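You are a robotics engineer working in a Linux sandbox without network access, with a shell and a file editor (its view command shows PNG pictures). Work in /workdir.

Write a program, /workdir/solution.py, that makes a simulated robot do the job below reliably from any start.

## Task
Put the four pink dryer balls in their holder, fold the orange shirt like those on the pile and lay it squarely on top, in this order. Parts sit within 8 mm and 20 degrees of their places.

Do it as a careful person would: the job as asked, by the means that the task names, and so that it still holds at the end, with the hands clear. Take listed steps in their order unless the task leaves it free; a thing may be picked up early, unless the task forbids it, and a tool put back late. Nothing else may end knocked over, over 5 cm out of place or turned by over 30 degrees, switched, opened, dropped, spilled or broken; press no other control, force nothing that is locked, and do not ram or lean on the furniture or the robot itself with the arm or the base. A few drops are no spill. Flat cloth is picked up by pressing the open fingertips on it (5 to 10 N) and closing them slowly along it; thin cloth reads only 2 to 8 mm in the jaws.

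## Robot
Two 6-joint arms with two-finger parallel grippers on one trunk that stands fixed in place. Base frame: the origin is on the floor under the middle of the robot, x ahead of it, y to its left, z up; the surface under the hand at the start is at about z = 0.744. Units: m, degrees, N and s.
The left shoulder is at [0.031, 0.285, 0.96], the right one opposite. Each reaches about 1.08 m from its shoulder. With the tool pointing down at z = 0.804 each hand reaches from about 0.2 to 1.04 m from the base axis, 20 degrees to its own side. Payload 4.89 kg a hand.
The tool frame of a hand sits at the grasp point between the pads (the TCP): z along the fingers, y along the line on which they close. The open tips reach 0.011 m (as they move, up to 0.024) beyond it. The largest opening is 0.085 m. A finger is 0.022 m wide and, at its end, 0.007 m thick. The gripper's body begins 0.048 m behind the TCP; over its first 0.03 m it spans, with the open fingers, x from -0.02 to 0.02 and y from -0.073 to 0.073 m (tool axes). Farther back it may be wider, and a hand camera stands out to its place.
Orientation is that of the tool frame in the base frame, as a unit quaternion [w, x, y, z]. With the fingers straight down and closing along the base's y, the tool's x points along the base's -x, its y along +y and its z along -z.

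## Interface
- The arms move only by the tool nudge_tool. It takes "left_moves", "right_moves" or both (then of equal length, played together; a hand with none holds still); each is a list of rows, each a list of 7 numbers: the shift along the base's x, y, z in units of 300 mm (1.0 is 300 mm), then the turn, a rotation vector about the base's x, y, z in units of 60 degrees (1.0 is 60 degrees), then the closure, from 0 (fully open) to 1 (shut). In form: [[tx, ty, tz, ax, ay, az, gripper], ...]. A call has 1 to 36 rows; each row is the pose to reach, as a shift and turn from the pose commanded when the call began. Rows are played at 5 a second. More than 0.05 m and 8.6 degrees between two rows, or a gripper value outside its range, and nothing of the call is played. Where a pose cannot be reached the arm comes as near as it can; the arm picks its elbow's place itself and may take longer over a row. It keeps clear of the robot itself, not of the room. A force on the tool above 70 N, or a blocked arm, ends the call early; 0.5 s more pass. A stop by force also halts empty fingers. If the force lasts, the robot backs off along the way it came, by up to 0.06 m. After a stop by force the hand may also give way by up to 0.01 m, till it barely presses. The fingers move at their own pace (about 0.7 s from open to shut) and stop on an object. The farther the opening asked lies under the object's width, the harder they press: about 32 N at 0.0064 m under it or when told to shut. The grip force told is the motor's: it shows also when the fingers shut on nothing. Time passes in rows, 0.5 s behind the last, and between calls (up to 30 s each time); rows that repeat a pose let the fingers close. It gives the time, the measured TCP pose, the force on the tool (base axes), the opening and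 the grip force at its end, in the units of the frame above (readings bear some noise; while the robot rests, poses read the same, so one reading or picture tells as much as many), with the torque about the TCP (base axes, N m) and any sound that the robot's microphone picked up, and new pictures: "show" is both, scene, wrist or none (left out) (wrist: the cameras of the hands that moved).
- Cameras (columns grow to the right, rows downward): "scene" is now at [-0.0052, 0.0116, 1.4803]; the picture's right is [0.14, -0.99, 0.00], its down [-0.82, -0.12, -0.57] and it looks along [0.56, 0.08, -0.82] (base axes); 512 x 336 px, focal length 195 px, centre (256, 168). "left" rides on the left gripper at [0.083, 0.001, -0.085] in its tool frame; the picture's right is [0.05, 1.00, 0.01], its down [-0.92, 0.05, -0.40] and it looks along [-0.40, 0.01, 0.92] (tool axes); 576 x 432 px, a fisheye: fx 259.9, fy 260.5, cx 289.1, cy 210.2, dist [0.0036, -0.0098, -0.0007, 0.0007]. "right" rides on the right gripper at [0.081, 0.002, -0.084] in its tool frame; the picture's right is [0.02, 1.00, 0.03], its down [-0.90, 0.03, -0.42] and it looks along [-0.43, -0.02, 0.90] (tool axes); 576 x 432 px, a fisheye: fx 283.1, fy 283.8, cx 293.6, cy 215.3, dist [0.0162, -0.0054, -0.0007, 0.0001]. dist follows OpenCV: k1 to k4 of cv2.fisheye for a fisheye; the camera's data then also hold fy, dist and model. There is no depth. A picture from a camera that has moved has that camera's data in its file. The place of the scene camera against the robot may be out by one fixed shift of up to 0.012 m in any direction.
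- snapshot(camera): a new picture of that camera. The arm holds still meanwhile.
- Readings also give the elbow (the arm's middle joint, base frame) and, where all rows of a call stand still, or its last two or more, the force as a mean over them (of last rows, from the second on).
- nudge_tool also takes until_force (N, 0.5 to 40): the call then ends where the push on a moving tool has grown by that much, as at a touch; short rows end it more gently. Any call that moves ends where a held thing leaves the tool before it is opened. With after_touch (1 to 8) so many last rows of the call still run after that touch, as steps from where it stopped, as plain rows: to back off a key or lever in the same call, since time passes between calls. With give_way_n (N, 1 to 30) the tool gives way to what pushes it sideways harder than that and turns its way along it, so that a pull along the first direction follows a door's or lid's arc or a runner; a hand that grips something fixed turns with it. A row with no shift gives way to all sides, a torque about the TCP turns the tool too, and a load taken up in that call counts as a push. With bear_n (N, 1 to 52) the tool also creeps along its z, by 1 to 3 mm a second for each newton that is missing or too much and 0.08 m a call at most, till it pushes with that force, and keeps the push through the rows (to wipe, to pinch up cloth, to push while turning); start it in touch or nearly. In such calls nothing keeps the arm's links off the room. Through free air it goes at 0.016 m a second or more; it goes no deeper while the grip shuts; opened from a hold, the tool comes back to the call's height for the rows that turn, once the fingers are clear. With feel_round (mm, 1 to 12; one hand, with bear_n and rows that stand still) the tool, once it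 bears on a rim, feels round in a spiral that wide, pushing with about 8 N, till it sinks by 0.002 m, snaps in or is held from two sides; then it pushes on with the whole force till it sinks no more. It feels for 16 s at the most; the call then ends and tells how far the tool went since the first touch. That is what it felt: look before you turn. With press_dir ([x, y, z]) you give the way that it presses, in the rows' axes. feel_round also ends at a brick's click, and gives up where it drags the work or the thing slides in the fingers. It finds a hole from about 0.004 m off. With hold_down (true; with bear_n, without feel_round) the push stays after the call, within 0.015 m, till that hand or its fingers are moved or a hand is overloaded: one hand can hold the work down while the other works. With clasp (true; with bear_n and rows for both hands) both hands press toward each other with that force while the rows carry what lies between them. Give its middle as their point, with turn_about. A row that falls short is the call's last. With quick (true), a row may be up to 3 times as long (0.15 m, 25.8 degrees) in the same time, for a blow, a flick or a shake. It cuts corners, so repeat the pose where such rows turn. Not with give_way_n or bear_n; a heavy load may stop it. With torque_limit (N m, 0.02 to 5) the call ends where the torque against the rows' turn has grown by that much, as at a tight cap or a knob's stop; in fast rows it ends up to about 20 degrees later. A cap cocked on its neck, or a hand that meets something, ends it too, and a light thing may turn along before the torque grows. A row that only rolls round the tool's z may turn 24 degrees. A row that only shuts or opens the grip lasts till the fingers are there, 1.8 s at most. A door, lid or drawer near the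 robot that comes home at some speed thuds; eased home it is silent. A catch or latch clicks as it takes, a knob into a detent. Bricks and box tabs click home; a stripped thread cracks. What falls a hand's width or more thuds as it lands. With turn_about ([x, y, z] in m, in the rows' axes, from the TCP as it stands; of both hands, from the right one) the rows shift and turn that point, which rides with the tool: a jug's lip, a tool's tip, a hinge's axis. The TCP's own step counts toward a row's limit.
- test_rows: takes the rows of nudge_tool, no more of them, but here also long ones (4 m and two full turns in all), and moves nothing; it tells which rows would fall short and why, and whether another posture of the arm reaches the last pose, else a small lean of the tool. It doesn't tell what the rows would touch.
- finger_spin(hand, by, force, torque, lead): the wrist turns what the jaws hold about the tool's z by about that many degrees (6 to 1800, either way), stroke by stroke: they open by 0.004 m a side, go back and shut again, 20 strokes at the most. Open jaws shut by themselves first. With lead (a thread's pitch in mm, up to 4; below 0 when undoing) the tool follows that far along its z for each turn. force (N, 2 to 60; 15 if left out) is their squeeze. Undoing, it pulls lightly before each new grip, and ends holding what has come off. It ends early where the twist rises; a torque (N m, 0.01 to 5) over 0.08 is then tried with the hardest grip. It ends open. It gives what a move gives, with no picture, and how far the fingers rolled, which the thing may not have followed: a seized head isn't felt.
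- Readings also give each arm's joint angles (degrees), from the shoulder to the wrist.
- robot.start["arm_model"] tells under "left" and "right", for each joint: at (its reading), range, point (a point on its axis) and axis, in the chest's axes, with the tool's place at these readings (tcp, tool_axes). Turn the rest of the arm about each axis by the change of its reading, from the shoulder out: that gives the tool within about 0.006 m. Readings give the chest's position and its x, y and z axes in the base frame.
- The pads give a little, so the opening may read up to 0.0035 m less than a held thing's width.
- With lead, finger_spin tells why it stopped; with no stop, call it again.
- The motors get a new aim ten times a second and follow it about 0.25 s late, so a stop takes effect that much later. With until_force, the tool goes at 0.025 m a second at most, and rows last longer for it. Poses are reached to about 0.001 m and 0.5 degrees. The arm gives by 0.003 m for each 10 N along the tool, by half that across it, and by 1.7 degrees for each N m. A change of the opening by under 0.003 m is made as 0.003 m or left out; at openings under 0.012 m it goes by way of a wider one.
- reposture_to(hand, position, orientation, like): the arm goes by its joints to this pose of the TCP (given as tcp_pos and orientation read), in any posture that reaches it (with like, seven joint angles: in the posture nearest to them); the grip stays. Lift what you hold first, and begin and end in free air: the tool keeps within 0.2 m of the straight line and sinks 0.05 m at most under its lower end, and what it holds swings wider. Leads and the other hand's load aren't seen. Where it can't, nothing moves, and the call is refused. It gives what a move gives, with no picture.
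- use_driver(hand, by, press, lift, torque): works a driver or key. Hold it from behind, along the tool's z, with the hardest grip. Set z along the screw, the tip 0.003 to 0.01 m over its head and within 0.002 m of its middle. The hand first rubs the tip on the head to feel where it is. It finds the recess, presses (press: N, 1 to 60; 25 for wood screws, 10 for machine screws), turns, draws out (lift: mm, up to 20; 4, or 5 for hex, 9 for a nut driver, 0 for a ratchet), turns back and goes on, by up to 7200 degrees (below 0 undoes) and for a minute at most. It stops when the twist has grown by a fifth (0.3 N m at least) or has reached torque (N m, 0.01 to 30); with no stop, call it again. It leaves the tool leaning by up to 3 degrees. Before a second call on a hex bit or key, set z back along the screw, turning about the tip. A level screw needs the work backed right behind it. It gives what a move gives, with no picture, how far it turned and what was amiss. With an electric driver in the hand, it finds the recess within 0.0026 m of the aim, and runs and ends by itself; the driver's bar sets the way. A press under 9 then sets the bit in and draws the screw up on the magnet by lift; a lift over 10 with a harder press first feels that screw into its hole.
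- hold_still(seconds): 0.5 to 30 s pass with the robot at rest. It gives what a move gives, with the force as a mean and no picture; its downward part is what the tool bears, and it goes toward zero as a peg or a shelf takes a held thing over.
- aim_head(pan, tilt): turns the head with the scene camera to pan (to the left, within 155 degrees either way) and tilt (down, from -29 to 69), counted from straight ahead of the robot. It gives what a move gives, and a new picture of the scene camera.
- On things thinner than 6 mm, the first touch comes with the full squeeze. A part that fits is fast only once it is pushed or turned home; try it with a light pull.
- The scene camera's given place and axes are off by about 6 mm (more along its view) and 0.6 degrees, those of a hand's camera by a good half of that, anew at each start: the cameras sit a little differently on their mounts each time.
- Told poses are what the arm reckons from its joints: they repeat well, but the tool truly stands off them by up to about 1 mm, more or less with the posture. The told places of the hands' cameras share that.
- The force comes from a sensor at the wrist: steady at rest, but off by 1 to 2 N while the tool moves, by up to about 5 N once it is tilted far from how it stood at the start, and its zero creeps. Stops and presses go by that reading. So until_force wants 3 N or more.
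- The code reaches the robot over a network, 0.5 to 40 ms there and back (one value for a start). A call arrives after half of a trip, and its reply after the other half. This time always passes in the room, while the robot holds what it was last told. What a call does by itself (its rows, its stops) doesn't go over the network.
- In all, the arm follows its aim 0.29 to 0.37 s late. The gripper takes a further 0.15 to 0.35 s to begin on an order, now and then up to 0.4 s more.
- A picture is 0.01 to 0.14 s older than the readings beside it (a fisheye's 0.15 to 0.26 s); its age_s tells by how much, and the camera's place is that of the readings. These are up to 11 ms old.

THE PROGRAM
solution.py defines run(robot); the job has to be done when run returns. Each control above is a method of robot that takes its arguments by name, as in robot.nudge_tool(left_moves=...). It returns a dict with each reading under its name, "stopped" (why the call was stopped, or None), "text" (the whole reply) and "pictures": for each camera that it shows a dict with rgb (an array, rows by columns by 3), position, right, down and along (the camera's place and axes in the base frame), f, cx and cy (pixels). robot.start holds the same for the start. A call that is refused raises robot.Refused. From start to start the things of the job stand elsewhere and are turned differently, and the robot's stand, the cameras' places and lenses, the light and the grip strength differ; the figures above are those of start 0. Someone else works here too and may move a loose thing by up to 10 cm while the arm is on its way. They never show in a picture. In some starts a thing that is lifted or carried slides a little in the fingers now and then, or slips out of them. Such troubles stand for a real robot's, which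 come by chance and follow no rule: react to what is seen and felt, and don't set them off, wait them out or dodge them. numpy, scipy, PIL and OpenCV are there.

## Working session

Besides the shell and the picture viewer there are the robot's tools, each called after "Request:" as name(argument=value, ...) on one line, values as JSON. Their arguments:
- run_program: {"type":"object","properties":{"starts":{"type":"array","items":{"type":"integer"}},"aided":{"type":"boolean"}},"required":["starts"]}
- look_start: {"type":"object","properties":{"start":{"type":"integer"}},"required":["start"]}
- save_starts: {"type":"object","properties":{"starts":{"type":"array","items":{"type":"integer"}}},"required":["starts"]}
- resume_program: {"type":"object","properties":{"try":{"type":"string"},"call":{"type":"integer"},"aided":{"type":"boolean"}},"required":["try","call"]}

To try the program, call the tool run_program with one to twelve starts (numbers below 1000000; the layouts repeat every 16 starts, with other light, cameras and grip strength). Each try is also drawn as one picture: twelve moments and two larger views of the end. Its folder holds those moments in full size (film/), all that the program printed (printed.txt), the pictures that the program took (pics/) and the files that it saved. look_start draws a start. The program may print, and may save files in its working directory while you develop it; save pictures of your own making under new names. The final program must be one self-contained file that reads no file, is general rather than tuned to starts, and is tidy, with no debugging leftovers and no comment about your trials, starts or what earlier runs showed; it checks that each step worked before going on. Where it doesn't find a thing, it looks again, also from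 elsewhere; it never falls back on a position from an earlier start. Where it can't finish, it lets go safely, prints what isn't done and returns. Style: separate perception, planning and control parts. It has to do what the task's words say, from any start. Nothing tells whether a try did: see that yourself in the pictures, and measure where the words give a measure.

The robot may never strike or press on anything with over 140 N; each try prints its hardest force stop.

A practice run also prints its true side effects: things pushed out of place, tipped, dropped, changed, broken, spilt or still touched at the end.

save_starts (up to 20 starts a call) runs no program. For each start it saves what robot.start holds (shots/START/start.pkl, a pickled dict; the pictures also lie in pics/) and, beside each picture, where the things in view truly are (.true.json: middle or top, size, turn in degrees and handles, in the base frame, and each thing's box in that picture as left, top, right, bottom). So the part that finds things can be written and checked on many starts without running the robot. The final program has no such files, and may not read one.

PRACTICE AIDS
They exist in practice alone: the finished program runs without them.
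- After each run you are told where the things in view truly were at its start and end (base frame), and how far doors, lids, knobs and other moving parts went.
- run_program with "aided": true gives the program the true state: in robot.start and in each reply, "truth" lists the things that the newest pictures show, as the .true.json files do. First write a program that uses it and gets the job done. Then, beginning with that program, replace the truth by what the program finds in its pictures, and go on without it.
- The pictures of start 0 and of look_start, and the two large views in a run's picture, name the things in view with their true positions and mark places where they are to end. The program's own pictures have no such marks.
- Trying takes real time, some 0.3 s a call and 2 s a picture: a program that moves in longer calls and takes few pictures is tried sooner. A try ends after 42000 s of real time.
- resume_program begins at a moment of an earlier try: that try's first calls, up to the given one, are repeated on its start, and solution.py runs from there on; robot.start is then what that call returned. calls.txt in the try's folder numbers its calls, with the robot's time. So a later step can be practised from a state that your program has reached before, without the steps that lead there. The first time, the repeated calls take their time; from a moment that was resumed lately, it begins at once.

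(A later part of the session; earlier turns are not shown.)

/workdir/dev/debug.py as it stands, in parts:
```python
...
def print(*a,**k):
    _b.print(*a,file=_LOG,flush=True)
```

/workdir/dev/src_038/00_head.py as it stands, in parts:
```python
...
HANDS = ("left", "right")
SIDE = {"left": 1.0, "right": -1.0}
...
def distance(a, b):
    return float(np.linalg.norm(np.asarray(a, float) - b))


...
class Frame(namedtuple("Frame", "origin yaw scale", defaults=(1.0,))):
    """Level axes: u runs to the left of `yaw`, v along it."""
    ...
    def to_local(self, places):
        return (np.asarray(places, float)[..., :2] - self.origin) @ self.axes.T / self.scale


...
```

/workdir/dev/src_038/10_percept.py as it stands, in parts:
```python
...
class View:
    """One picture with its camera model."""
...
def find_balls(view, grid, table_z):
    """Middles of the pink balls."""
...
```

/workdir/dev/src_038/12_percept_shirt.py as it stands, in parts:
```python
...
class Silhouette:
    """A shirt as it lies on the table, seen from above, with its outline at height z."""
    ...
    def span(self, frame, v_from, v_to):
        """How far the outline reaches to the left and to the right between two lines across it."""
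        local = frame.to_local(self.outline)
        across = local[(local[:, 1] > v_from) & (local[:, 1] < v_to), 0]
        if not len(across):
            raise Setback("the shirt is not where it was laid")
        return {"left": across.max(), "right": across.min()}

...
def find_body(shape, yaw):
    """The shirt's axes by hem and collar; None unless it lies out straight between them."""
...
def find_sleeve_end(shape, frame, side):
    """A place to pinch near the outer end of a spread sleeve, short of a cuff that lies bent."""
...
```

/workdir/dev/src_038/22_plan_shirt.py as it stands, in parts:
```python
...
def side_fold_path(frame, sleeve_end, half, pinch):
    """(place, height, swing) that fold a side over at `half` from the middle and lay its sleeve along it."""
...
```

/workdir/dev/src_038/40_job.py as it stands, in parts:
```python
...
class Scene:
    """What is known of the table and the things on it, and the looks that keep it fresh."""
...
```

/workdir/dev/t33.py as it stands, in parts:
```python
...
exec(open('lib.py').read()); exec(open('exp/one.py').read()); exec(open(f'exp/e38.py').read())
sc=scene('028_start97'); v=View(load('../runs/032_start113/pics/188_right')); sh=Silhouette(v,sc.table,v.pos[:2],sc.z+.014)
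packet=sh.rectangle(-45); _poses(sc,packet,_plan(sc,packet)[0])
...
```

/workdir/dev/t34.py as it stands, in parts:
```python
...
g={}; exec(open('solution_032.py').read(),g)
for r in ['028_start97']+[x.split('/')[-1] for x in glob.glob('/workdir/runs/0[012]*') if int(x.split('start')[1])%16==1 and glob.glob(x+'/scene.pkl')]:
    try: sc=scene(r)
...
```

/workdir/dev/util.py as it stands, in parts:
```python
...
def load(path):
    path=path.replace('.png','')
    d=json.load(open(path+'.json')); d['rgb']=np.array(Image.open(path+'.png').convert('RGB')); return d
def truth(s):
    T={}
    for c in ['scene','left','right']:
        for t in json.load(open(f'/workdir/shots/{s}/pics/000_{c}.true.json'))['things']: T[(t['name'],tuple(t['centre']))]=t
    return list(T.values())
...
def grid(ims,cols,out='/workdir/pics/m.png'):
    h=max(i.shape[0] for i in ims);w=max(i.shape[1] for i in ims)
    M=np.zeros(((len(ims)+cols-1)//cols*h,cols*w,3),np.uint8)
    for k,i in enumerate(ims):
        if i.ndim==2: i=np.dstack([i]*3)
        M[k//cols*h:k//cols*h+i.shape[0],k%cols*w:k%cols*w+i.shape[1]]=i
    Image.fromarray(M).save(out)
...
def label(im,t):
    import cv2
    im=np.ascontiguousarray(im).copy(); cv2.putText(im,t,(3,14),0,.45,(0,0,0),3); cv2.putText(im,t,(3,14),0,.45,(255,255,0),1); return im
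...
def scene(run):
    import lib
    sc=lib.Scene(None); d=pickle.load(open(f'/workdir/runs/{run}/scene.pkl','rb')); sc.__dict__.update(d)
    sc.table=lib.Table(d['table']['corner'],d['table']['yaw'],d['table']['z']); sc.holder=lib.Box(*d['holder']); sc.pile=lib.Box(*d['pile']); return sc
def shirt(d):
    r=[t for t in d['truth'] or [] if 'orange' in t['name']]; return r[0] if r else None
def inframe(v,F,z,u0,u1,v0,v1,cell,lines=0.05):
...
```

View /workdir/pics/m.png

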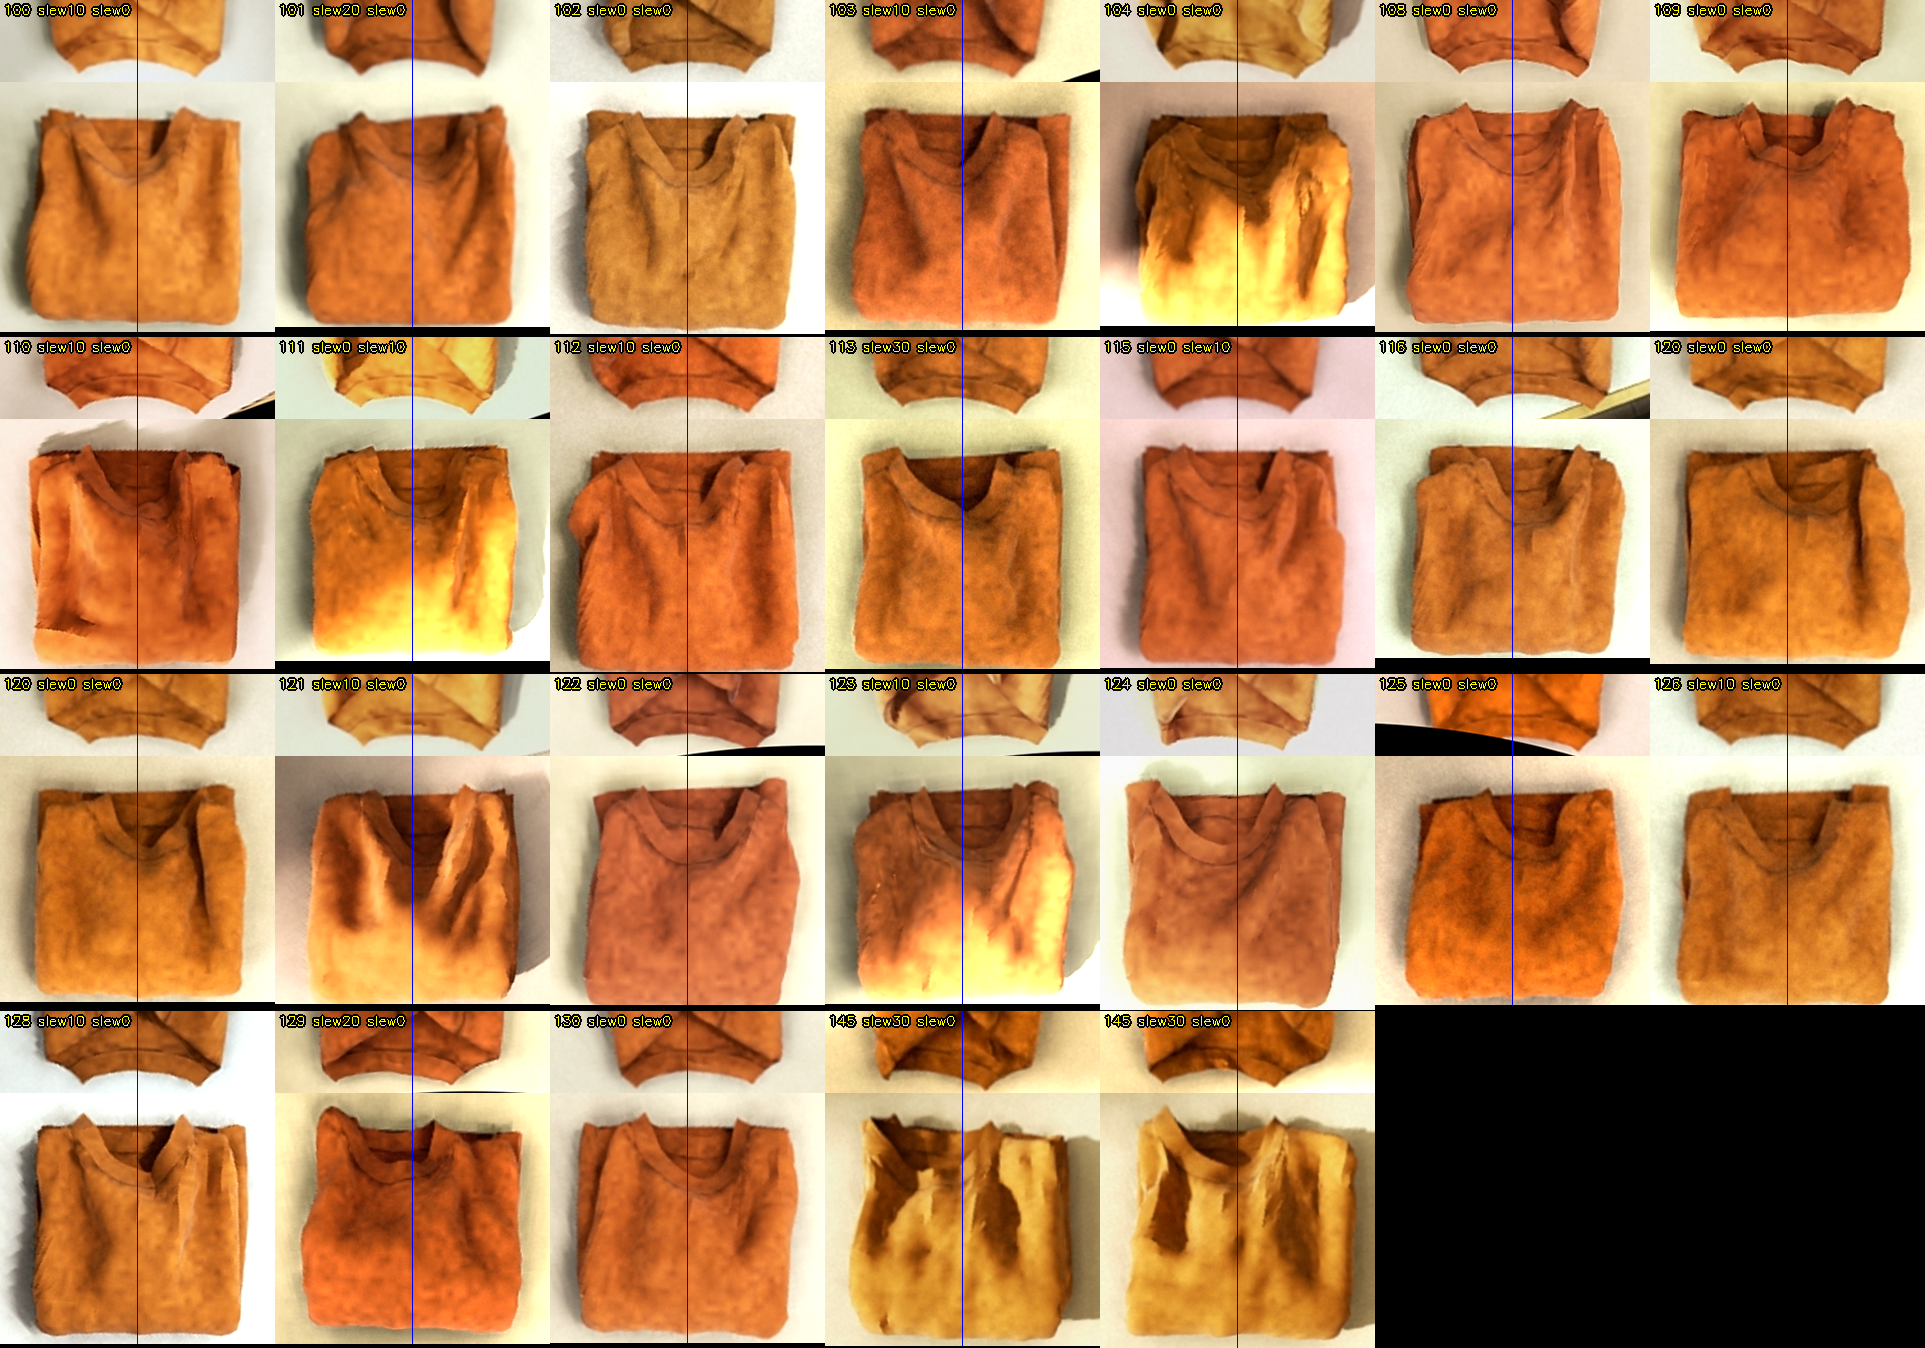

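```bash
cd /workdir/dev && cat src/10_percept.py && sed -n 150,281p src/40_job.py
```

```text
# ======================================================================================
# Perception
# ======================================================================================

# hue from, hue to, least saturation, least value
COLOURS = {
    "pink": (295, 356, 0.33, 0.10),
    "teal": (150, 200, 0.42, 0.05),
    "orange": (0, 48, 0.34, 0.07),
    "green": (70, 150, 0.25, 0.08),
}
BALL_RADIUS = 0.025
HOLDER_HEIGHT = 0.026
PILE_HEIGHT = 0.072


class Grid:
    """A square, level raster of the table: columns run along x and rows along y."""

    def __init__(self, centre, half, cell):
        self.cell = cell
        self.count = int(round(2 * half / cell))
        self.origin = np.asarray(centre[:2], float) - half

    def places(self):
        steps = np.arange(self.count)
        return self.to_base(np.stack(np.meshgrid(steps, steps), -1))

    def to_base(self, cells):
        return self.origin + np.asarray(cells, float) * self.cell

    def to_cells(self, places):
        return (np.asarray(places, float) - self.origin) / self.cell

    def sample(self, image, places):
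        cells = np.clip(np.round(self.to_cells(places)).astype(int), 0, self.count - 1)
        return image[cells[..., 1], cells[..., 0]]

    def disc(self, diameter):
        size = int(diameter / self.cell) | 1
        return cv2.getStructuringElement(cv2.MORPH_ELLIPSE, (size, size))


class View:
    """One picture with its camera model."""

    def __init__(self, picture):
        self.rgb = np.ascontiguousarray(picture["rgb"], np.uint8)
        self.pos = np.array(picture["position"], float)
        self.axes = np.array([picture["right"], picture["down"], picture["along"]], float)
        self.focal = np.array([picture["f"], picture.get("fy", picture["f"])], float)
        self.middle = np.array([picture["cx"], picture["cy"]], float)
        self.fisheye = picture.get("model") == "fisheye"
        self.dist = np.array(picture["dist"], float) if self.fisheye else None
        self.hsv = cv2.cvtColor(self._balanced(), cv2.COLOR_RGB2HSV)
        self.light = np.log(self.rgb.sum(2, dtype=np.float32) + 20)

    def _balanced(self):
        """The picture with its colour cast removed; pale, bright surfaces count as white."""
        image = cv2.GaussianBlur(self.rgb, (0, 0), 0.7).astype(np.float32) / 255
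        pixels = image[::4, ::4].reshape(-1, 3)
        top = pixels.max(1)
        pale = pixels[(top > 0.5 * np.percentile(top, 95)) & (pixels.min(1) > 0.58 * top)]
        if len(pale) > 200:
            cast = np.median(pale / pale.mean(1, keepdims=True), axis=0)
            image = image / cast.astype(np.float32)
        return image

    def _bend(self, angle):
        k, square = self.dist, angle * angle
        return angle * (1 + square * (k[0] + square * (k[1] + square * (k[2] + square * k[3]))))

    def project(self, points):
        local = (np.asarray(points, float) - self.pos) @ self.axes.T
        if self.fisheye:
            radius = np.hypot(local[..., 0], local[..., 1]) + 1e-12
            scale = self._bend(np.minimum(np.arctan2(radius, local[..., 2]), 1.6)) / radius
        else:
            scale = 1 / np.maximum(local[..., 2], 1e-3)
        return local[..., :2] * scale[..., None] * self.focal + self.middle

    def colour(self, name):
        low, high, saturation, value = COLOURS[name]
        hue, sat, val = cv2.split(self.hsv)
        found = (hue >= low) & (hue <= high) & (sat >= saturation) & (val >= value)
        if name == "orange":
            found &= sat >= np.interp(val, (0.3, 0.5, 0.8, 0.92), (0.56, 0.44, 0.42, saturation))
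            found |= (self.rgb[..., 0] > 248) & (hue > 15) & (hue < 66) & (sat > 0.27)
            found &= cv2.dilate((found & (sat > 0.46)).astype(np.uint8), np.ones((21, 21))) > 0
        return found.astype(np.float32)

    def sample(self, image, places, z):
        """`image` as it falls on a raster of places at height z."""
        pixels = self.project(np.dstack([places, np.full(places.shape[:2], z)]))
        return cv2.remap(image, pixels.astype(np.float32), None, cv2.INTER_LINEAR)

    def from_above(self, image, grid, z):
        return self.sample(image, grid.places(), z)


def outlines(mask):
    """Outer outlines of a mask's blobs, the largest first."""
    found, _ = cv2.findContours(mask.astype(np.uint8), cv2.RETR_EXTERNAL, cv2.CHAIN_APPROX_NONE)
    return sorted(found, key=cv2.contourArea, reverse=True)


def find_balls(view, grid, table_z):
    """Middles of the pink balls."""
    mask = view.from_above(view.colour("pink"), grid, table_z + BALL_RADIUS)
    disc = grid.disc(1.7 * BALL_RADIUS).astype(np.float32)
    filled = cv2.filter2D(mask, -1, disc / disc.sum())
    score = cv2.GaussianBlur(filled, (0, 0), 0.005 / grid.cell)
    places, balls = grid.places(), []
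    while score.max() > 0.45 and len(balls) < 8:
        peak = places[np.unravel_index(score.argmax(), score.shape)]
        away = np.linalg.norm(places - peak, axis=-1)
        weight = mask * (away < 1.15 * BALL_RADIUS)
        balls.append((places * weight[..., None]).sum((0, 1)) / weight.sum())
        score[away < 1.6 * BALL_RADIUS] = 0
    return balls


def find_block(view, grid, silhouette, levels, sides):
    """Footprint of an upright, square block: what its silhouette covers on all `levels`."""
    silhouette = cv2.medianBlur(silhouette, 3)
    footprint = np.ones((grid.count, grid.count), np.uint8)
    for z in levels:
        mask = (view.from_above(silhouette, grid, z) > 0.5).astype(np.uint8)
        mask = cv2.morphologyEx(mask, cv2.MORPH_CLOSE, grid.disc(0.012))
        hulls = np.zeros_like(mask)
        for outline in outlines(mask)[:6]:
            cv2.fillConvexPoly(hulls, cv2.convexHull(outline), 1)
        footprint &= hulls
    for outline in outlines(footprint):
        centre, size, yaw = cv2.minAreaRect(outline)
        full = cv2.contourArea(outline) > 0.8 * size[0] * size[1]
        size = (np.array(size) + 0.5) * grid.cell
        if full and sides[0] < size.min() and size.max() < min(sides[1], 1.25 * size.min()):
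            return Box(grid.to_base(centre), size, yaw)
    return None


def find_holder(view, grid, table_z):
    """The teal holder; the deep shade round balls in its cells belongs to it."""
    teal = view.colour("teal")
    _, labels = cv2.connectedComponents(((view.hsv[..., 2] < 0.16) & (teal == 0)).astype(np.uint8))
    fingers = np.isin(labels, np.append(labels[-1], 0))
    shade = cv2.dilate(cv2.medianBlur(teal, 3), np.ones((25, 25))) * ~fingers
    return find_block(view, grid, np.maximum(teal, shade), (table_z + 0.002, table_z + HOLDER_HEIGHT),
                      (0.095, 0.16))


def find_pile(view, grid, table_z):
    """The top shirt of the pile."""
    levels = (table_z + PILE_HEIGHT - 0.016, table_z + PILE_HEIGHT - 0.004)
    return find_block(view, grid, view.colour("green"), levels, (0.14, 0.24))


class Table:
    """The table's top: a corner at its near left, its height and the way it is turned."""

    LENGTH = 1.38
    DEPTH = 0.72

    def __init__(self, corner, yaw, z):
        self.corner, self.yaw, self.z = corner, yaw, z
        self.inward = heading(yaw)
        self.rightward = -left_of(self.inward)

    def depth_of(self, places):
        return (np.asarray(places)[..., :2] - self.corner) @ self.inward

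    def margin(self, places):
        """How far places lie inside the top's edges."""
        deep = self.depth_of(places)
        aside = (np.asarray(places)[..., :2] - self.corner) @ self.rightward
        return np.minimum(np.minimum(deep, self.DEPTH - deep), np.minimum(aside, self.LENGTH - aside))


def find_table(views, table_z, things):
    """The near and left edges: the strongest dark-to-bright lines outside the things on it."""
    grid = Grid(np.mean(things, axis=0), 1.1, 0.004)
    slopes = np.zeros((grid.count, grid.count, 2), np.float32)
    for view in views:
        plain = view.from_above(view.rgb.min(2).astype(np.float32), grid, table_z)
        light = cv2.GaussianBlur(np.log(plain + 25), (0, 0), 1.0)
        slope = np.dstack([cv2.Sobel(light, cv2.CV_32F, 1, 0), cv2.Sobel(light, cv2.CV_32F, 0, 1)])
        slopes += slope / np.maximum(np.linalg.norm(slope, axis=-1, keepdims=True), 1.2)

    def strongest(anchor, inward, offsets, span):
        places = anchor + offsets[:, None, None] * inward + span[None, :, None] * left_of(inward)
        slope = grid.sample(slopes, places)
        score = np.maximum(slope @ inward - 3 * np.abs(slope @ left_of(inward)), 0).mean(1)
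        return score.max(), anchor + offsets[score.argmax()] * inward

    middle, near = np.mean(things, axis=0), []
    for yaw in np.arange(-45, 45.1, 0.5):
        first = ((things - middle) @ heading(yaw)).min()
        near.append((*strongest(middle, heading(yaw), first - np.arange(0.02, 0.4, 0.004),
                                np.arange(-0.5, 0.7, 0.015)), yaw))
    near_score, on_near, yaw = max(near, key=lambda line: line[0])
    rightward = -left_of(heading(yaw))
    first = ((things - middle) @ rightward).min()
    left_score, corner = strongest(on_near, rightward, first - np.arange(0.1, 0.65, 0.004),
                                   np.arange(0.02, 0.6, 0.01))
    return Table(corner, yaw, table_z) if min(near_score, left_score) > 0.15 else None


def find_heap(view, grid, table_z):
    """Middle of the orange shirt, however it lies."""
    bright = view.colour("orange") * (view.hsv[..., 1] > 0.58) * (view.hsv[..., 2] > 0.3)
    mask = (view.from_above(bright, grid, table_z + 0.03) > 0.5).astype(np.uint8)
    mask = cv2.morphologyEx(mask, cv2.MORPH_CLOSE, grid.disc(0.02))
    mask = cv2.morphologyEx(mask, cv2.MORPH_OPEN, grid.disc(0.06))
    pale = view.from_above((view.hsv[..., 1] < 0.3).astype(np.float32), grid, table_z + 0.03)
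    for outline in outlines(mask):
        blob = cv2.drawContours(np.zeros_like(mask), [outline], -1, 1, -1)
        around = cv2.dilate(blob, grid.disc(0.1)) > cv2.dilate(blob, grid.disc(0.04))
        if 0.01 < blob.sum() * grid.cell ** 2 < 0.2 and pale[around].mean() > 0.55:
            return grid.places()[blob > 0].mean(0)
    return None


def holder_in_place(view, holder, table_z):
    """Whether the part of the holder that a close view shows lies where it is expected."""
    grid = Grid(holder.centre, 0.2, 0.002)
    seen = grid.places()[view.from_above(view.colour("teal"), grid, table_z + HOLDER_HEIGHT) > 0.5]
    foot = view.pos[:2] + (seen - view.pos[:2]) * (view.pos[2] - table_z) / (view.pos[2] - table_z - HOLDER_HEIGHT)
    outside = np.minimum(box_distance(holder, seen), box_distance(holder, foot))
    return len(seen) > 300 and np.mean(outside > 0.008) < 0.04


        self.rig.travel({hand: pose, idle: aside}, self.scene.clear_z, pause(2))

    def _holds_ball(self, hand):
        return self.rig.aim[hand].gap < 0.03 < self.rig.gap(hand)

    def _refresh_balls(self, hand, view, centre, radius):
        """Replace what is known of the balls round a place by what a close view shows."""
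        scene = self.scene
        seen = find_balls(view, Grid(centre, radius + 0.04, 0.0015), scene.z)
        if self._holds_ball(hand):
            toward_held = unit(self.rig.aim[hand].pos - view.pos)
            seen = [ball for ball in seen
                    if unit(at(ball, scene.z + BALL_RADIUS) - view.pos) @ toward_held < 0.955]
        seen = [ball for ball in seen if distance(ball, centre) < radius]
        scene.balls = seen + [ball for ball in scene.balls if distance(ball, centre) >= radius
                              and all(distance(ball, new) > 0.04 for new in seen)]
        return seen

    def _empty_cells(self, hand):
        """Look at the holder from above and return its empty cells."""
        scene = self.scene
        for height in (0.26, 0.26, 0.38, 0.26, 0.45, 0.26):
            self._go(hand, viewpoint(hand, at(scene.holder.centre, scene.z), height))
            view = self.rig.look(hand)
            holder = find_holder(view, Grid(scene.holder.centre, 0.25, 0.001), scene.z)
            if holder is None:
                continue
            shift = distance(holder.centre, scene.holder.centre)
            scene.holder = holder
            if shift < 0.025 and height < 0.3:
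                balls = self._refresh_balls(hand, view, holder.centre, 0.085)
                return [cell for cell in holder_cells(holder)
                        if all(distance(cell, ball) > self.SEATED for ball in balls)]
        raise Stuck("the ball holder is no longer to be seen")

    def _stow(self, ball):
        """Take one ball to the holder, or nearer to the hand that reaches the holder."""
        hand = self._holder_hand()
        if self._grasp_pose(hand, ball) is not None:
            return self._pick(hand, ball) and self._put_in_holder(hand)
        hand = OTHER[hand]
        if not self._pick(hand, ball):
            return False
        self.put_down()
        return True

    def put_down(self):
        """Set a ball that is in hand on a free place that both hands reach."""
        scene = self.scene
        for hand in filter(self._holds_ball, HANDS):
            spot = scene.free_spot(HANDS, self.rig.aim[hand].pos[:2])
            self._go(hand, Pose(at(spot, scene.z + self.GRASP_HEIGHT + 0.012), tool_axes(outward_yaw(hand, spot))))
            self.rig.touch_down(hand, 0.025)
            self._let_go(hand)
            scene.balls.append(spot)

    def _grasp_pose(self, hand, ball):
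        scene = self.scene
        lifted = 0.012 if box_distance(scene.holder, ball) < 0 else 0.0
        middle = at(ball, scene.z + BALL_RADIUS + lifted)
        rot = plan_ball_grasp(hand, middle, lambda spots: scene.room(spots, but=ball))
        if rot is None:
            return None
        return Pose(middle - (self.GRASP_HEIGHT - BALL_RADIUS) * rot[:, 2], rot, 0.078)

    def _pick(self, hand, ball):
        rig, scene = self.rig, self.scene
        back = 0.13
        for _ in range(7):
            grasp = self._grasp_pose(hand, ball)
            if grasp is None:
                return False
            self._go(hand, grasp._replace(pos=grasp.pos - back * grasp.rot[:, 2]))
            seen = self._refresh_balls(hand, rig.look(hand), ball, 0.13 if back > 0.1 else 0.035)
            seen = [found for found in seen if not self._seated(found)]
            if not seen:
                if back > 0.1:
                    return False
                back = 0.16
                continue
            found = min(seen, key=lambda place: distance(place, ball))
            shift, ball = found - ball, found
            if back < 0.1 and np.linalg.norm(shift) < 0.01:
                break
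            back = 0.055 if np.linalg.norm(shift) < 0.03 else 0.13
        else:
            return False
        goal = grasp.pos + at(shift, 0)
        arrived = rig.move(Leg({hand: Pose(goal - 0.04 * grasp.rot[:, 2])}, SLOW), Leg({hand: Pose(goal)}, SLOW))
        if arrived:
            rig.move(Leg({hand: Pose(gap=0.056)}), Leg({hand: Pose(gap=0.02)}))
        lifted = goal + 0.02 * UP
        rig.move(Leg({hand: Pose(lifted)}, SLOW), Leg({hand: Pose(lifted - 0.11 * grasp.rot[:, 2])}))
        scene.balls = [known for known in scene.balls if distance(known, ball) > 0.02]
        return self._holds_ball(hand)

    def _put_in_holder(self, hand):
        rig, scene = self.rig, self.scene
        for _ in range(4):
            cells = self._empty_cells(hand)
            if not self._holds_ball(hand):
                return False
            if not cells:
                raise Stuck("the holder has no empty cell for the ball in hand")
            cell = max(cells, key=lambda place: distance(place, ARM_BASE[hand][:2]))
            rot = plan_ball_release(hand, at(cell, scene.z + 0.04), scene.holder)
            if rot is None:
                raise Stuck("the holder is out of reach")
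            beyond = tip_reach(rig.gap(hand)) - (self.GRASP_HEIGHT - BALL_RADIUS)
            tips_below = beyond * abs(rot[2, 2]) + FINGER_WIDTH / 2 * abs(rot[2, 0])
            rim = scene.z + HOLDER_HEIGHT * scene.holder.size.mean() / 0.123
            goal = at(cell, rim + tips_below + 0.002) - (self.GRASP_HEIGHT - BALL_RADIUS) * rot[:, 2]
            self._go(hand, Pose(goal + 0.05 * UP, rot))
            if not self._holds_ball(hand):
                return False
            if holder_in_place(rig.look(hand), scene.holder, scene.z):
                break
        else:
            raise Stuck("the holder does not stay in place")
        rig.move(Leg({hand: Pose(goal + 0.018 * UP)}, SLOW))
        rig.move(Leg({hand: Pose(goal)}, 0.025), until_force=5)
        self._let_go(hand)
        self._empty_cells(hand)
        return True

    def _let_go(self, hand):
        here = self.rig.aim[hand]
        self.rig.move(Leg({hand: Pose(gap=min(self.rig.gap(hand) + 0.01, FULL_GAP))}), pause(2),
                      Leg({hand: Pose(here.pos + 0.02 * UP - 0.03 * here.rot[:, 2])}, SLOW),
                      Leg({hand: Pose(here.pos + 0.05 * UP - 0.07 * here.rot[:, 2])}))
```

```bash
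cd /workdir/dev && cat > t39.py <<'EOF'
"error of the hand cameras in the overview, by the balls"
import cv2,sys,os,glob; from util import *; from lib import *
for r in sorted(sum([glob.glob(f'/workdir/runs/{b}_*') for b in sys.argv[1:]],[])):
    s=int(r.split('start')[1]); T=truth(s%16); z=[t for t in T if 'holder' in t['name']][0]['foot_top_z'][0]
    B=np.array([t['centre'][:2] for t in T if t['name']=='dryer ball']); out=[]
    for h in HANDS:
        f=sorted(glob.glob(r+f'/pics/*_{h}.png'))[1]; v=View(load(f)); E=[]
        for b in find_balls(v,Scene.WORKSPACE,z):
            k=np.linalg.norm(B-b,axis=1).argmin()
            if distance(B[k],b)<.03: E.append((distance(b,v.pos[:2]),b-B[k]))
        E.sort(key=lambda e:e[0]); out.append(h[0]+' '+' '.join(f'{d:.2f}:({e[0]*1000:.0f},{e[1]*1000:.0f})' for d,e in E[:3]))
    print(s,' | '.join(out))
EOF
python3 t39.py 032 038
```

```text
100 l 0.47:(-2,2) 0.50:(-3,2) 0.58:(-4,-3) | r 0.32:(-1,-5) 0.35:(-4,-4) 0.40:(-3,-5)
101 l 0.54:(-3,5) 0.58:(-2,3) 0.58:(-6,6) | r 0.21:(-2,-3) 0.28:(-3,-3) 0.32:(-5,-3)
102 l 0.34:(1,-1) 0.38:(1,-3) 0.45:(0,-2) | r 0.21:(-1,0) 0.23:(-2,-0) 0.31:(-2,1)
103 l 0.34:(-1,2) 0.43:(2,7) 0.43:(1,4) | r 0.25:(-2,3) 0.27:(-3,2) 0.35:(-5,2)
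104 l 0.62:(-2,15) 0.64:(2,3) 0.66:(15,-16) | r 0.02:(-1,-2) 0.15:(0,-4) 0.19:(-2,-4)
108 l 0.27:(10,-2) 0.39:(12,-4) 0.50:(15,-4) | r 0.47:(-5,1) 0.49:(-4,1) 0.58:(-5,-3)
109 l 0.47:(-0,7) 0.48:(-3,7) 0.58:(-0,8) | r 0.14:(2,-3) 0.20:(-0,-1) 0.23:(2,-4)
110 l 0.35:(4,-6) 0.44:(6,-6) 0.54:(3,-8) | r 0.25:(-4,1) 0.42:(-4,2) 0.42:(-6,-1)
111 l 0.18:(0,-2) 0.32:(0,-2) 0.41:(-5,-4) | r 0.54:(-3,1) 0.63:(-4,-3) 0.65:(-5,3)
112 l 0.31:(-2,-3) 0.44:(-1,-0) 0.44:(0,-4) | r 0.11:(-7,2) 0.27:(-4,2) 0.33:(-4,2)
113 l 0.68:(2,8) 0.87:(2,20) 0.90:(5,-8) | r 0.07:(-0,0) 0.25:(2,0) 0.25:(2,2)
115 l 0.19:(-1,-2) 0.29:(-2,-1) 0.39:(-1,-2) | r 0.26:(-5,-1) 0.40:(-9,1) 0.42:(-8,-0)
116 l 0.47:(0,3) 0.50:(-0,2) 0.57:(-0,1) | r 0.33:(2,6) 0.36:(3,7) 0.41:(2,7)
120 l 0.63:(-9,15) 0.64:(-5,4) 0.69:(-15,17) | r 0.02:(-7,-2) 0.14:(-5,-3) 0.19:(-6,-2)
121 l 0.47:(3,2) 0.57:(2,1) 0.58:(5,1) | r 0.27:(1,2) 0.30:(-0,2) 0.33:(-0,0)
122 l 0.39:(-3,-6) 0.41:(1,-5) 0.50:(3,-8) | r 0.27:(2,-3) 0.34:(0,-1) 0.39:(1,-0)
123 l 0.34:(2,-1) 0.53:(-0,-1) 0.61:(0,0) | r 0.33:(6,6) 0.34:(7,8) 0.38:(4,7)
124 l 0.27:(3,-5) 0.39:(5,-7) 0.51:(11,-8) | r 0.49:(6,3) 0.50:(4,1) 0.59:(7,1)
125 l 0.48:(-3,-9) 0.48:(-2,-5) 0.60:(-3,-8) | r 0.14:(-4,-5) 0.20:(-4,-4) 0.22:(-6,-5)
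126 l 0.33:(-4,-0) 0.43:(-1,-2) 0.52:(-5,-0) | r 0.25:(3,3) 0.43:(3,-6) 0.43:(7,6)
128 l 0.31:(1,3) 0.43:(0,4) 0.43:(-1,4) | r 0.10:(5,-1) 0.27:(5,-2) 0.33:(5,-2)
129 l 0.69:(2,12) 0.88:(1,20) 0.91:(3,-8) | r 0.07:(3,0) 0.25:(2,-0) 0.26:(3,-1)
130 l 0.38:(0,-4) 0.43:(0,-4) 0.51:(-1,-3) | r 0.25:(0,0) 0.26:(-1,-1) 0.41:(1,0)
145 l 0.71:(-18,-12) 0.89:(-19,11) 0.92:(-18,-20) | r 0.07:(-0,0) 0.25:(-2,-1) 0.26:(1,-3)
```

```bash
cd /workdir/dev && cat > t40.py <<'EOF'
import cv2,sys,os,glob; from util import *; from lib import *
ims=[]; sc=scene('028_start97'); z=sc.z
def seq(r):
    if pk(r): return [pv(f)['pic'] for f in pk(r) if 'scene' not in f]
    return [load(f) for f in sorted(glob.glob(f'/workdir/runs/{r}/pics/*.png')) if 'scene' not in f]
for r in ['024_start81','024_start97','028_start97','032_start113','038_start129','038_start145']:
    flat=None
    for d in seq(r)[20:]:
        h=d['position'][2]-z
        if abs(h-.46)<.012: flat=d
        if abs(h-.361)<.012 and flat:
            v=View(d); sh=Silhouette(v,sc.table,v.pos[:2],z+.01)
            if not .045<sh.area<.09: continue
            v0=View(flat); s0=Silhouette(v0,sc.table,v0.pos[:2]+[.1,0],z+.004); F=find_body(s0,0); flat=None
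            ends=[find_sleeve_end(s0,F,SIDE[h]) for h in HANDS]; G=Frame(F.origin,F.yaw)
            paths=[side_fold_path(G,e,.072,.04) for e in ends]; sp=[sh.span(G,a-.005,a+.005) for a in(-.14,-.07,0,.07)]
            print(r,[(G.to_local(e)*1000).round().astype(int).tolist() for e in ends],'L',[round(1000*x['left']) for x in sp],'R',[round(-1000*x['right']) for x in sp],'body',[round(1000*x) for x in s0.span(G,.03,.04).values()])
            a,px=inframe(v0,G,z+.004,-.43,.43,-.21,.21,.00115,0); cv2.polylines(a,[px(G.to_local(s0.outline))],True,(0,200,0),1)
            for e,p in zip(ends,paths): cv2.polylines(a,[px(G.to_local([e]+[st[0] for st in p]))],False,(0,0,255),1)
            b,px=inframe(v,G,z+.01,-.12,.12,-.21,.21,.00115,0); cv2.polylines(b,[px(np.array([(0,-.21),(0,.21)]))],False,(0,0,255),1)
            ims.append(label(np.hstack([a,b]),r))
grid(ims,2)
EOF
python3 t40.py
```

```text
024_start81 [[282, -40], [-338, -20]] L [56, 59, 65, 79] R [58, 63, 67, 76] body [146, -147]
028_start97 [[290, -32], [-350, -29]] L [45, 53, 58, 70] R [75, 76, 78, 87] body [148, -149]
032_start113 [[295, -31], [-356, -54]] L [68, 70, 73, 81] R [70, 72, 76, 84] body [149, -148]
038_start129 [[279, -31], [-362, -19]] L [62, 64, 67, 71] R [82, 82, 81, 87] body [149, -147]
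038_start145 [[295, -37], [-351, -23]] L [45, 54, 61, 72] R [86, 89, 86, 97] body [150, -151]
038_start145 [[309, -40], [-375, -56]] L [63, 70, 71, 74] R [90, 91, 89, 96] body [156, -149]
```

View /workdir/pics/m.png

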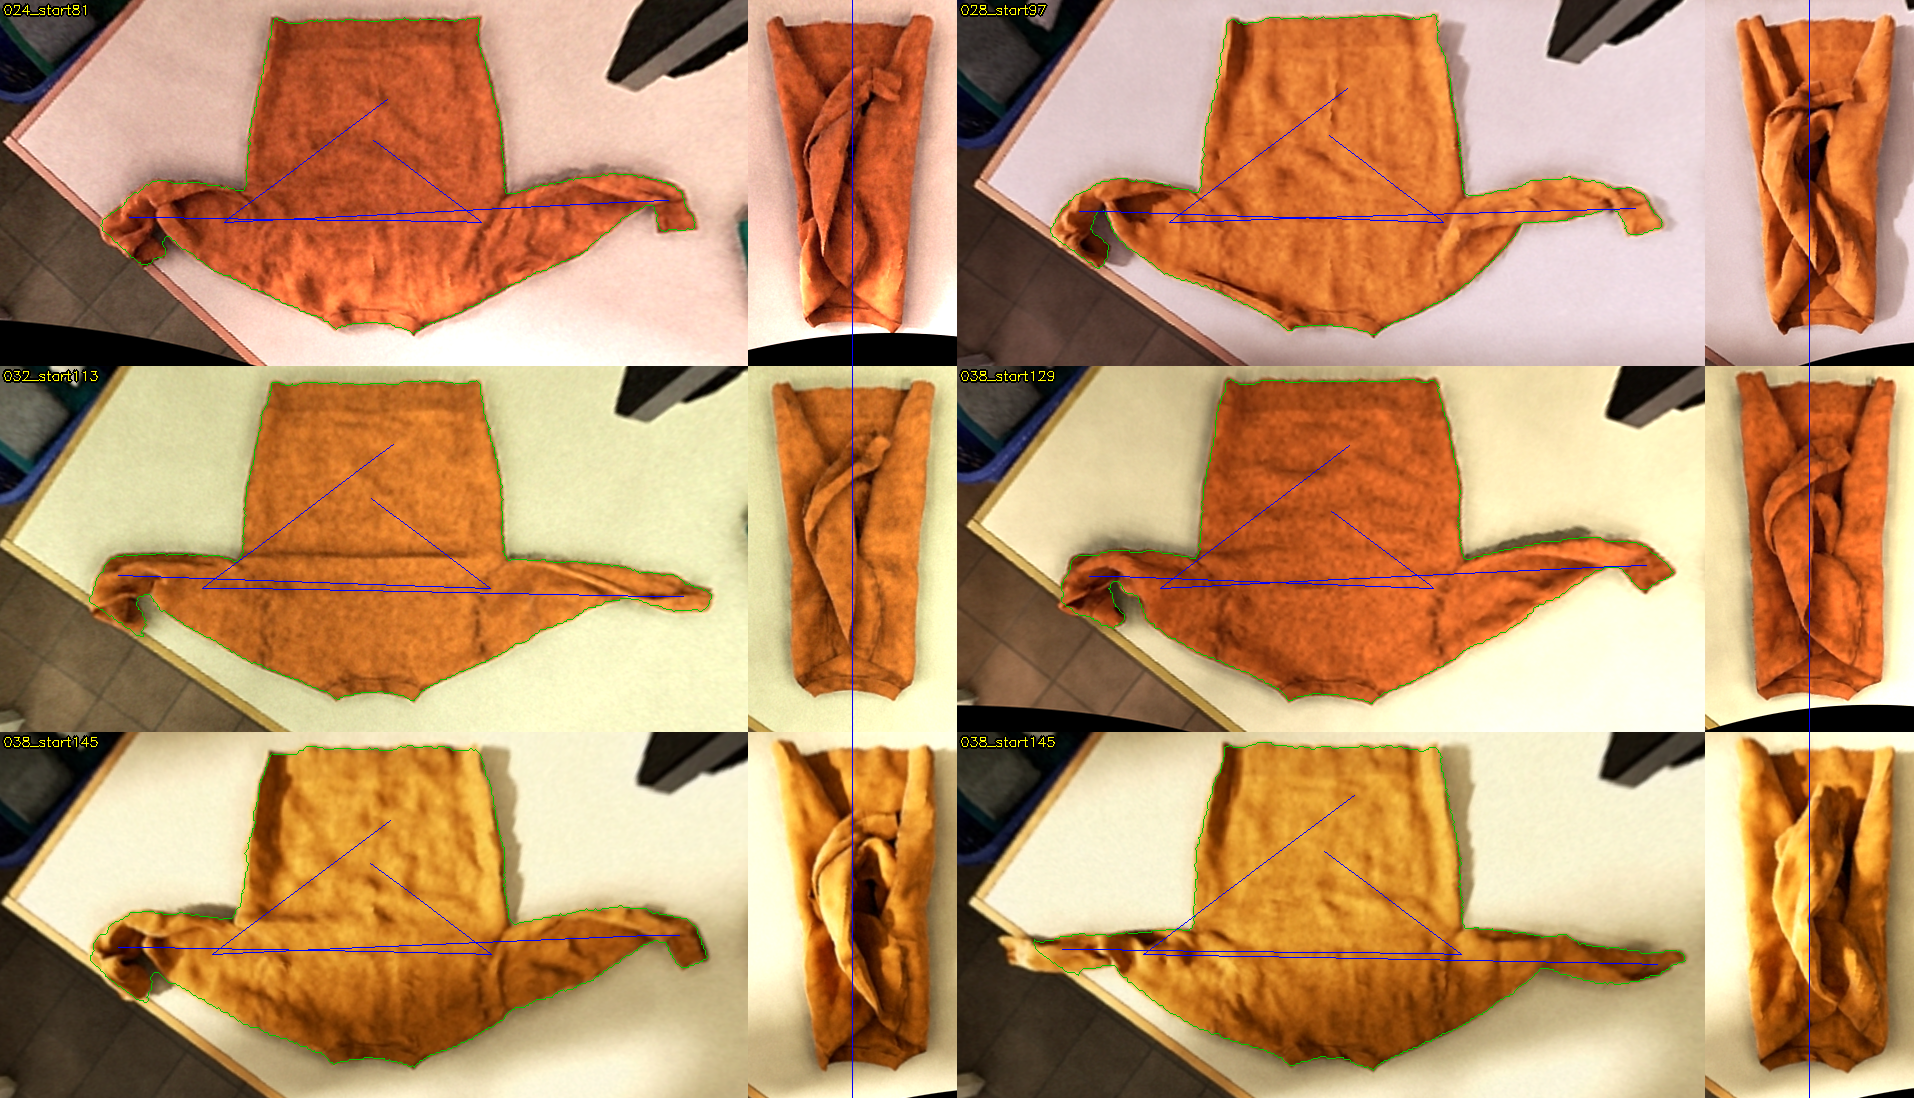

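```bash
cd /workdir/dev && ls /workdir/runs/038_start129/film; python3 - <<'EOF'
import cv2,glob; from util import *; from lib import *
sc=scene('028_start97'); F=Frame(sc.pile.centre,sc.pile.yaw); ims=[]
for f in ['038_start129/pics/222_right','038_start129/pics/228_right','038_start145/pics/350_right','038_start145/pics/356_right']:
    im,_=inframe(View(load('../runs/'+f)),F,sc.z+.09,-.12,.12,-.11,.13,.0004,0); ims.append(label(im,f))
for f in pk('037_start113')[-3::2]:
    im,_=inframe(View(pv(f)['pic']),F,sc.z+.09,-.12,.12,-.11,.13,.0004,0); ims.append(label(im,f[-30:]))
grid([ims[i] for i in (0,2,4,1,3,5)],3)
EOF
```

```text
00_0s.png
01_13s.png
02_36s.png
03_61s.png
04_82s.png
05_106s.png
06_125s.png
07_176s.png
08_227s.png
09_288s.png
10_364s.png
11_443s.png
```

View /workdir/pics/m.png

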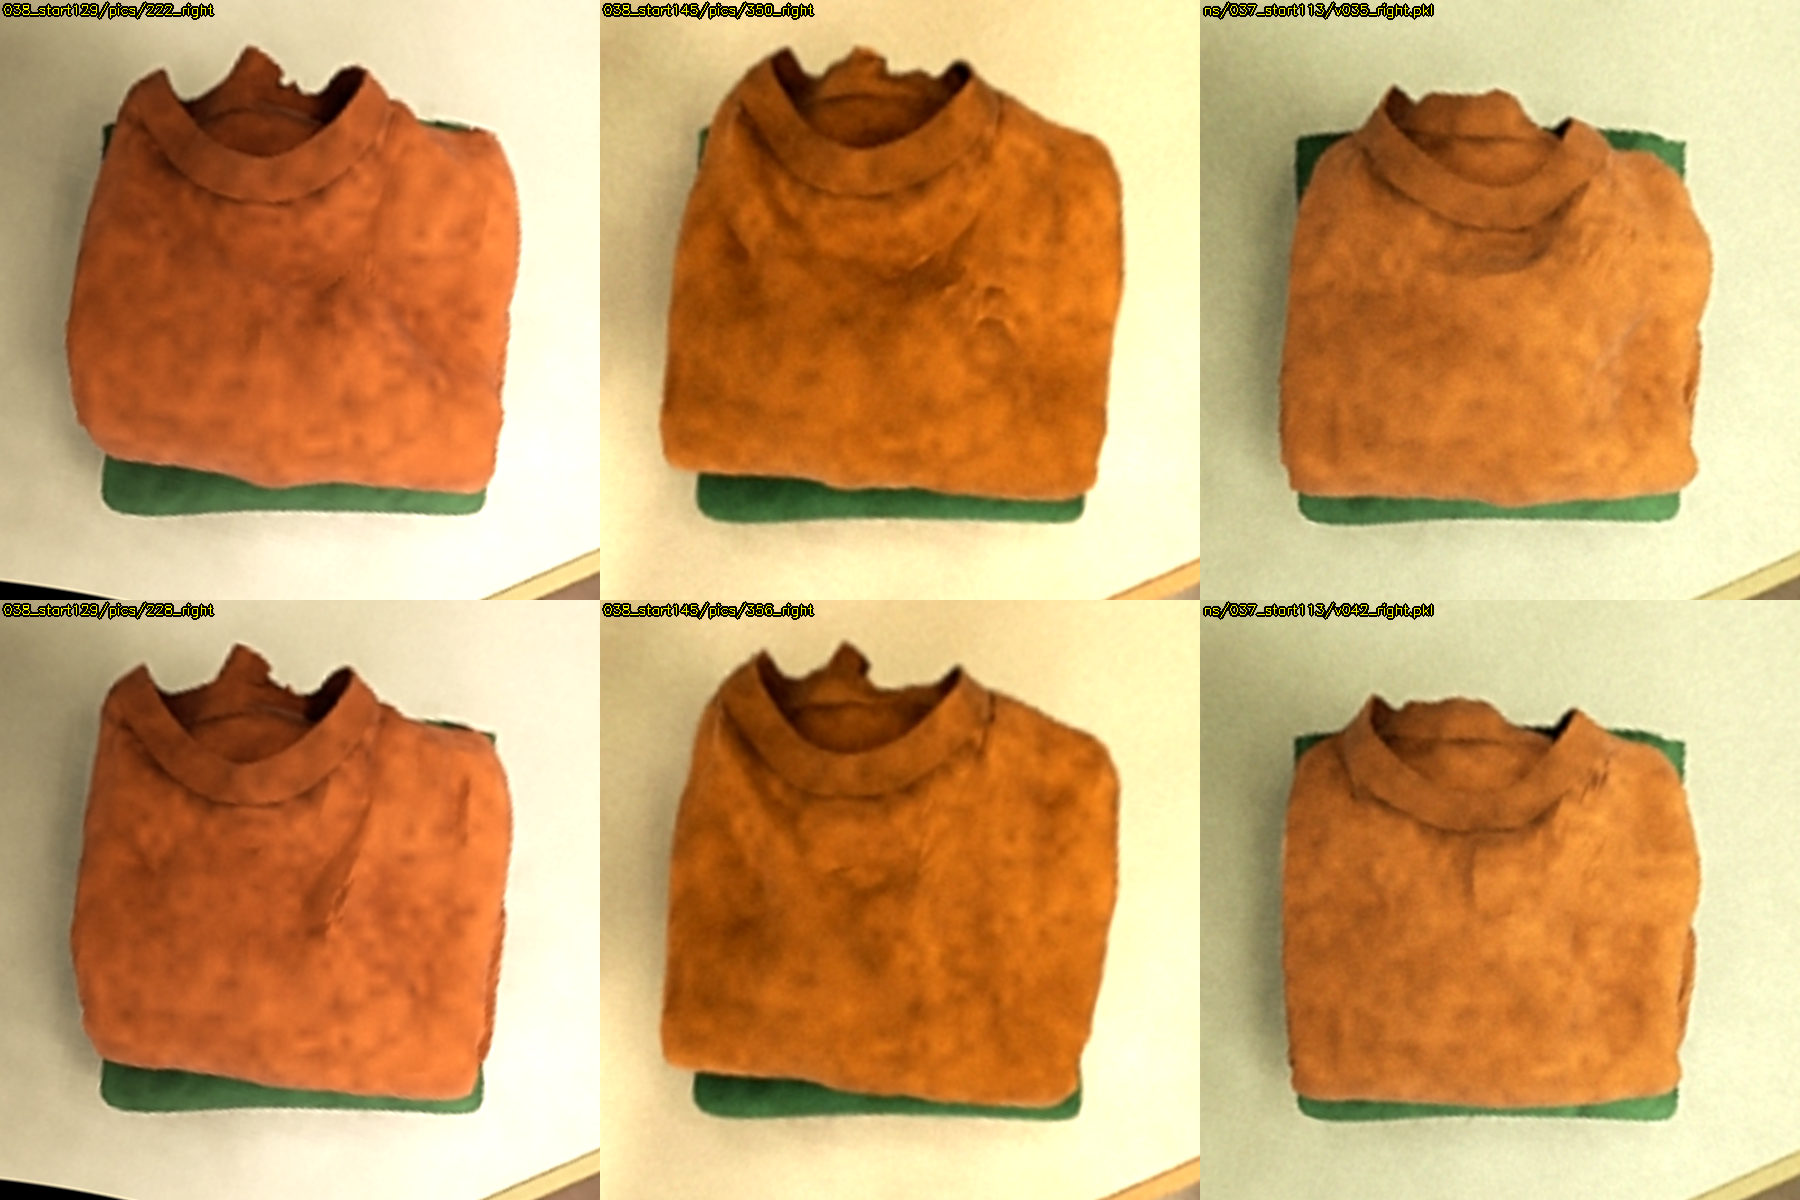

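```bash
cd /workdir/dev && python3 - <<'EOF'
import cv2,glob,os; from util import *; from lib import *
sc=scene('028_start97'); F=Frame(sc.pile.centre,sc.pile.yaw); ims=[]
for f in pk('037_start113'):
    d=pv(f); t=shirt(d)
    if t: print(os.path.basename(f),'centre',(F.to_local(t['centre'])*1000).round(),'neck',(F.to_local(t['neck'])*1000).round(),round(1000*(t['neck'][2]-sc.z-.072)),'top',round(1000*(t['top_z']-sc.z-.072)))
    ims.append(label(cv2.resize(d['pic']['rgb'],(480,360)),os.path.basename(f)))
grid(ims[:16],4)
EOF
```

```text
v001_right.pkl centre [ 616. -246.] neck [ 656. -170.] -65 top -19
v009_right.pkl centre [ 618. -242.] neck [ 662. -179.] -50 top 16
v011_right.pkl centre [ 617. -244.] neck [ 650. -188.] -45 top 16
v017_right.pkl centre [ 618. -249.] neck [ 645. -195.] -33 top -22
v022_left.pkl centre [  4. -79.] neck [  2. -29.] 166 top 172
v024_left.pkl centre [  4. -79.] neck [  2. -29.] 141 top 147
v025_right.pkl centre [  4. -79.] neck [  2. -29.] 141 top 147
v027_left.pkl centre [  4. -11.] neck [ 3. 44.] 81 top 87
v028_right.pkl centre [  4. -11.] neck [ 3. 44.] 81 top 87
v030_left.pkl centre [ 5. -1.] neck [ 2. 59.] 36 top 46
v031_right.pkl centre [ 5. -1.] neck [ 2. 59.] 36 top 46
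v033_left.pkl centre [ 5. -2.] neck [ 2. 83.] 29 top 51
v035_right.pkl centre [ 5. -2.] neck [ 2. 83.] 29 top 51
v037_right.pkl centre [ 5. -2.] neck [ 2. 83.] 29 top 51
v042_right.pkl centre [ 7. -3.] neck [ 8. 83.] 16 top 36
```

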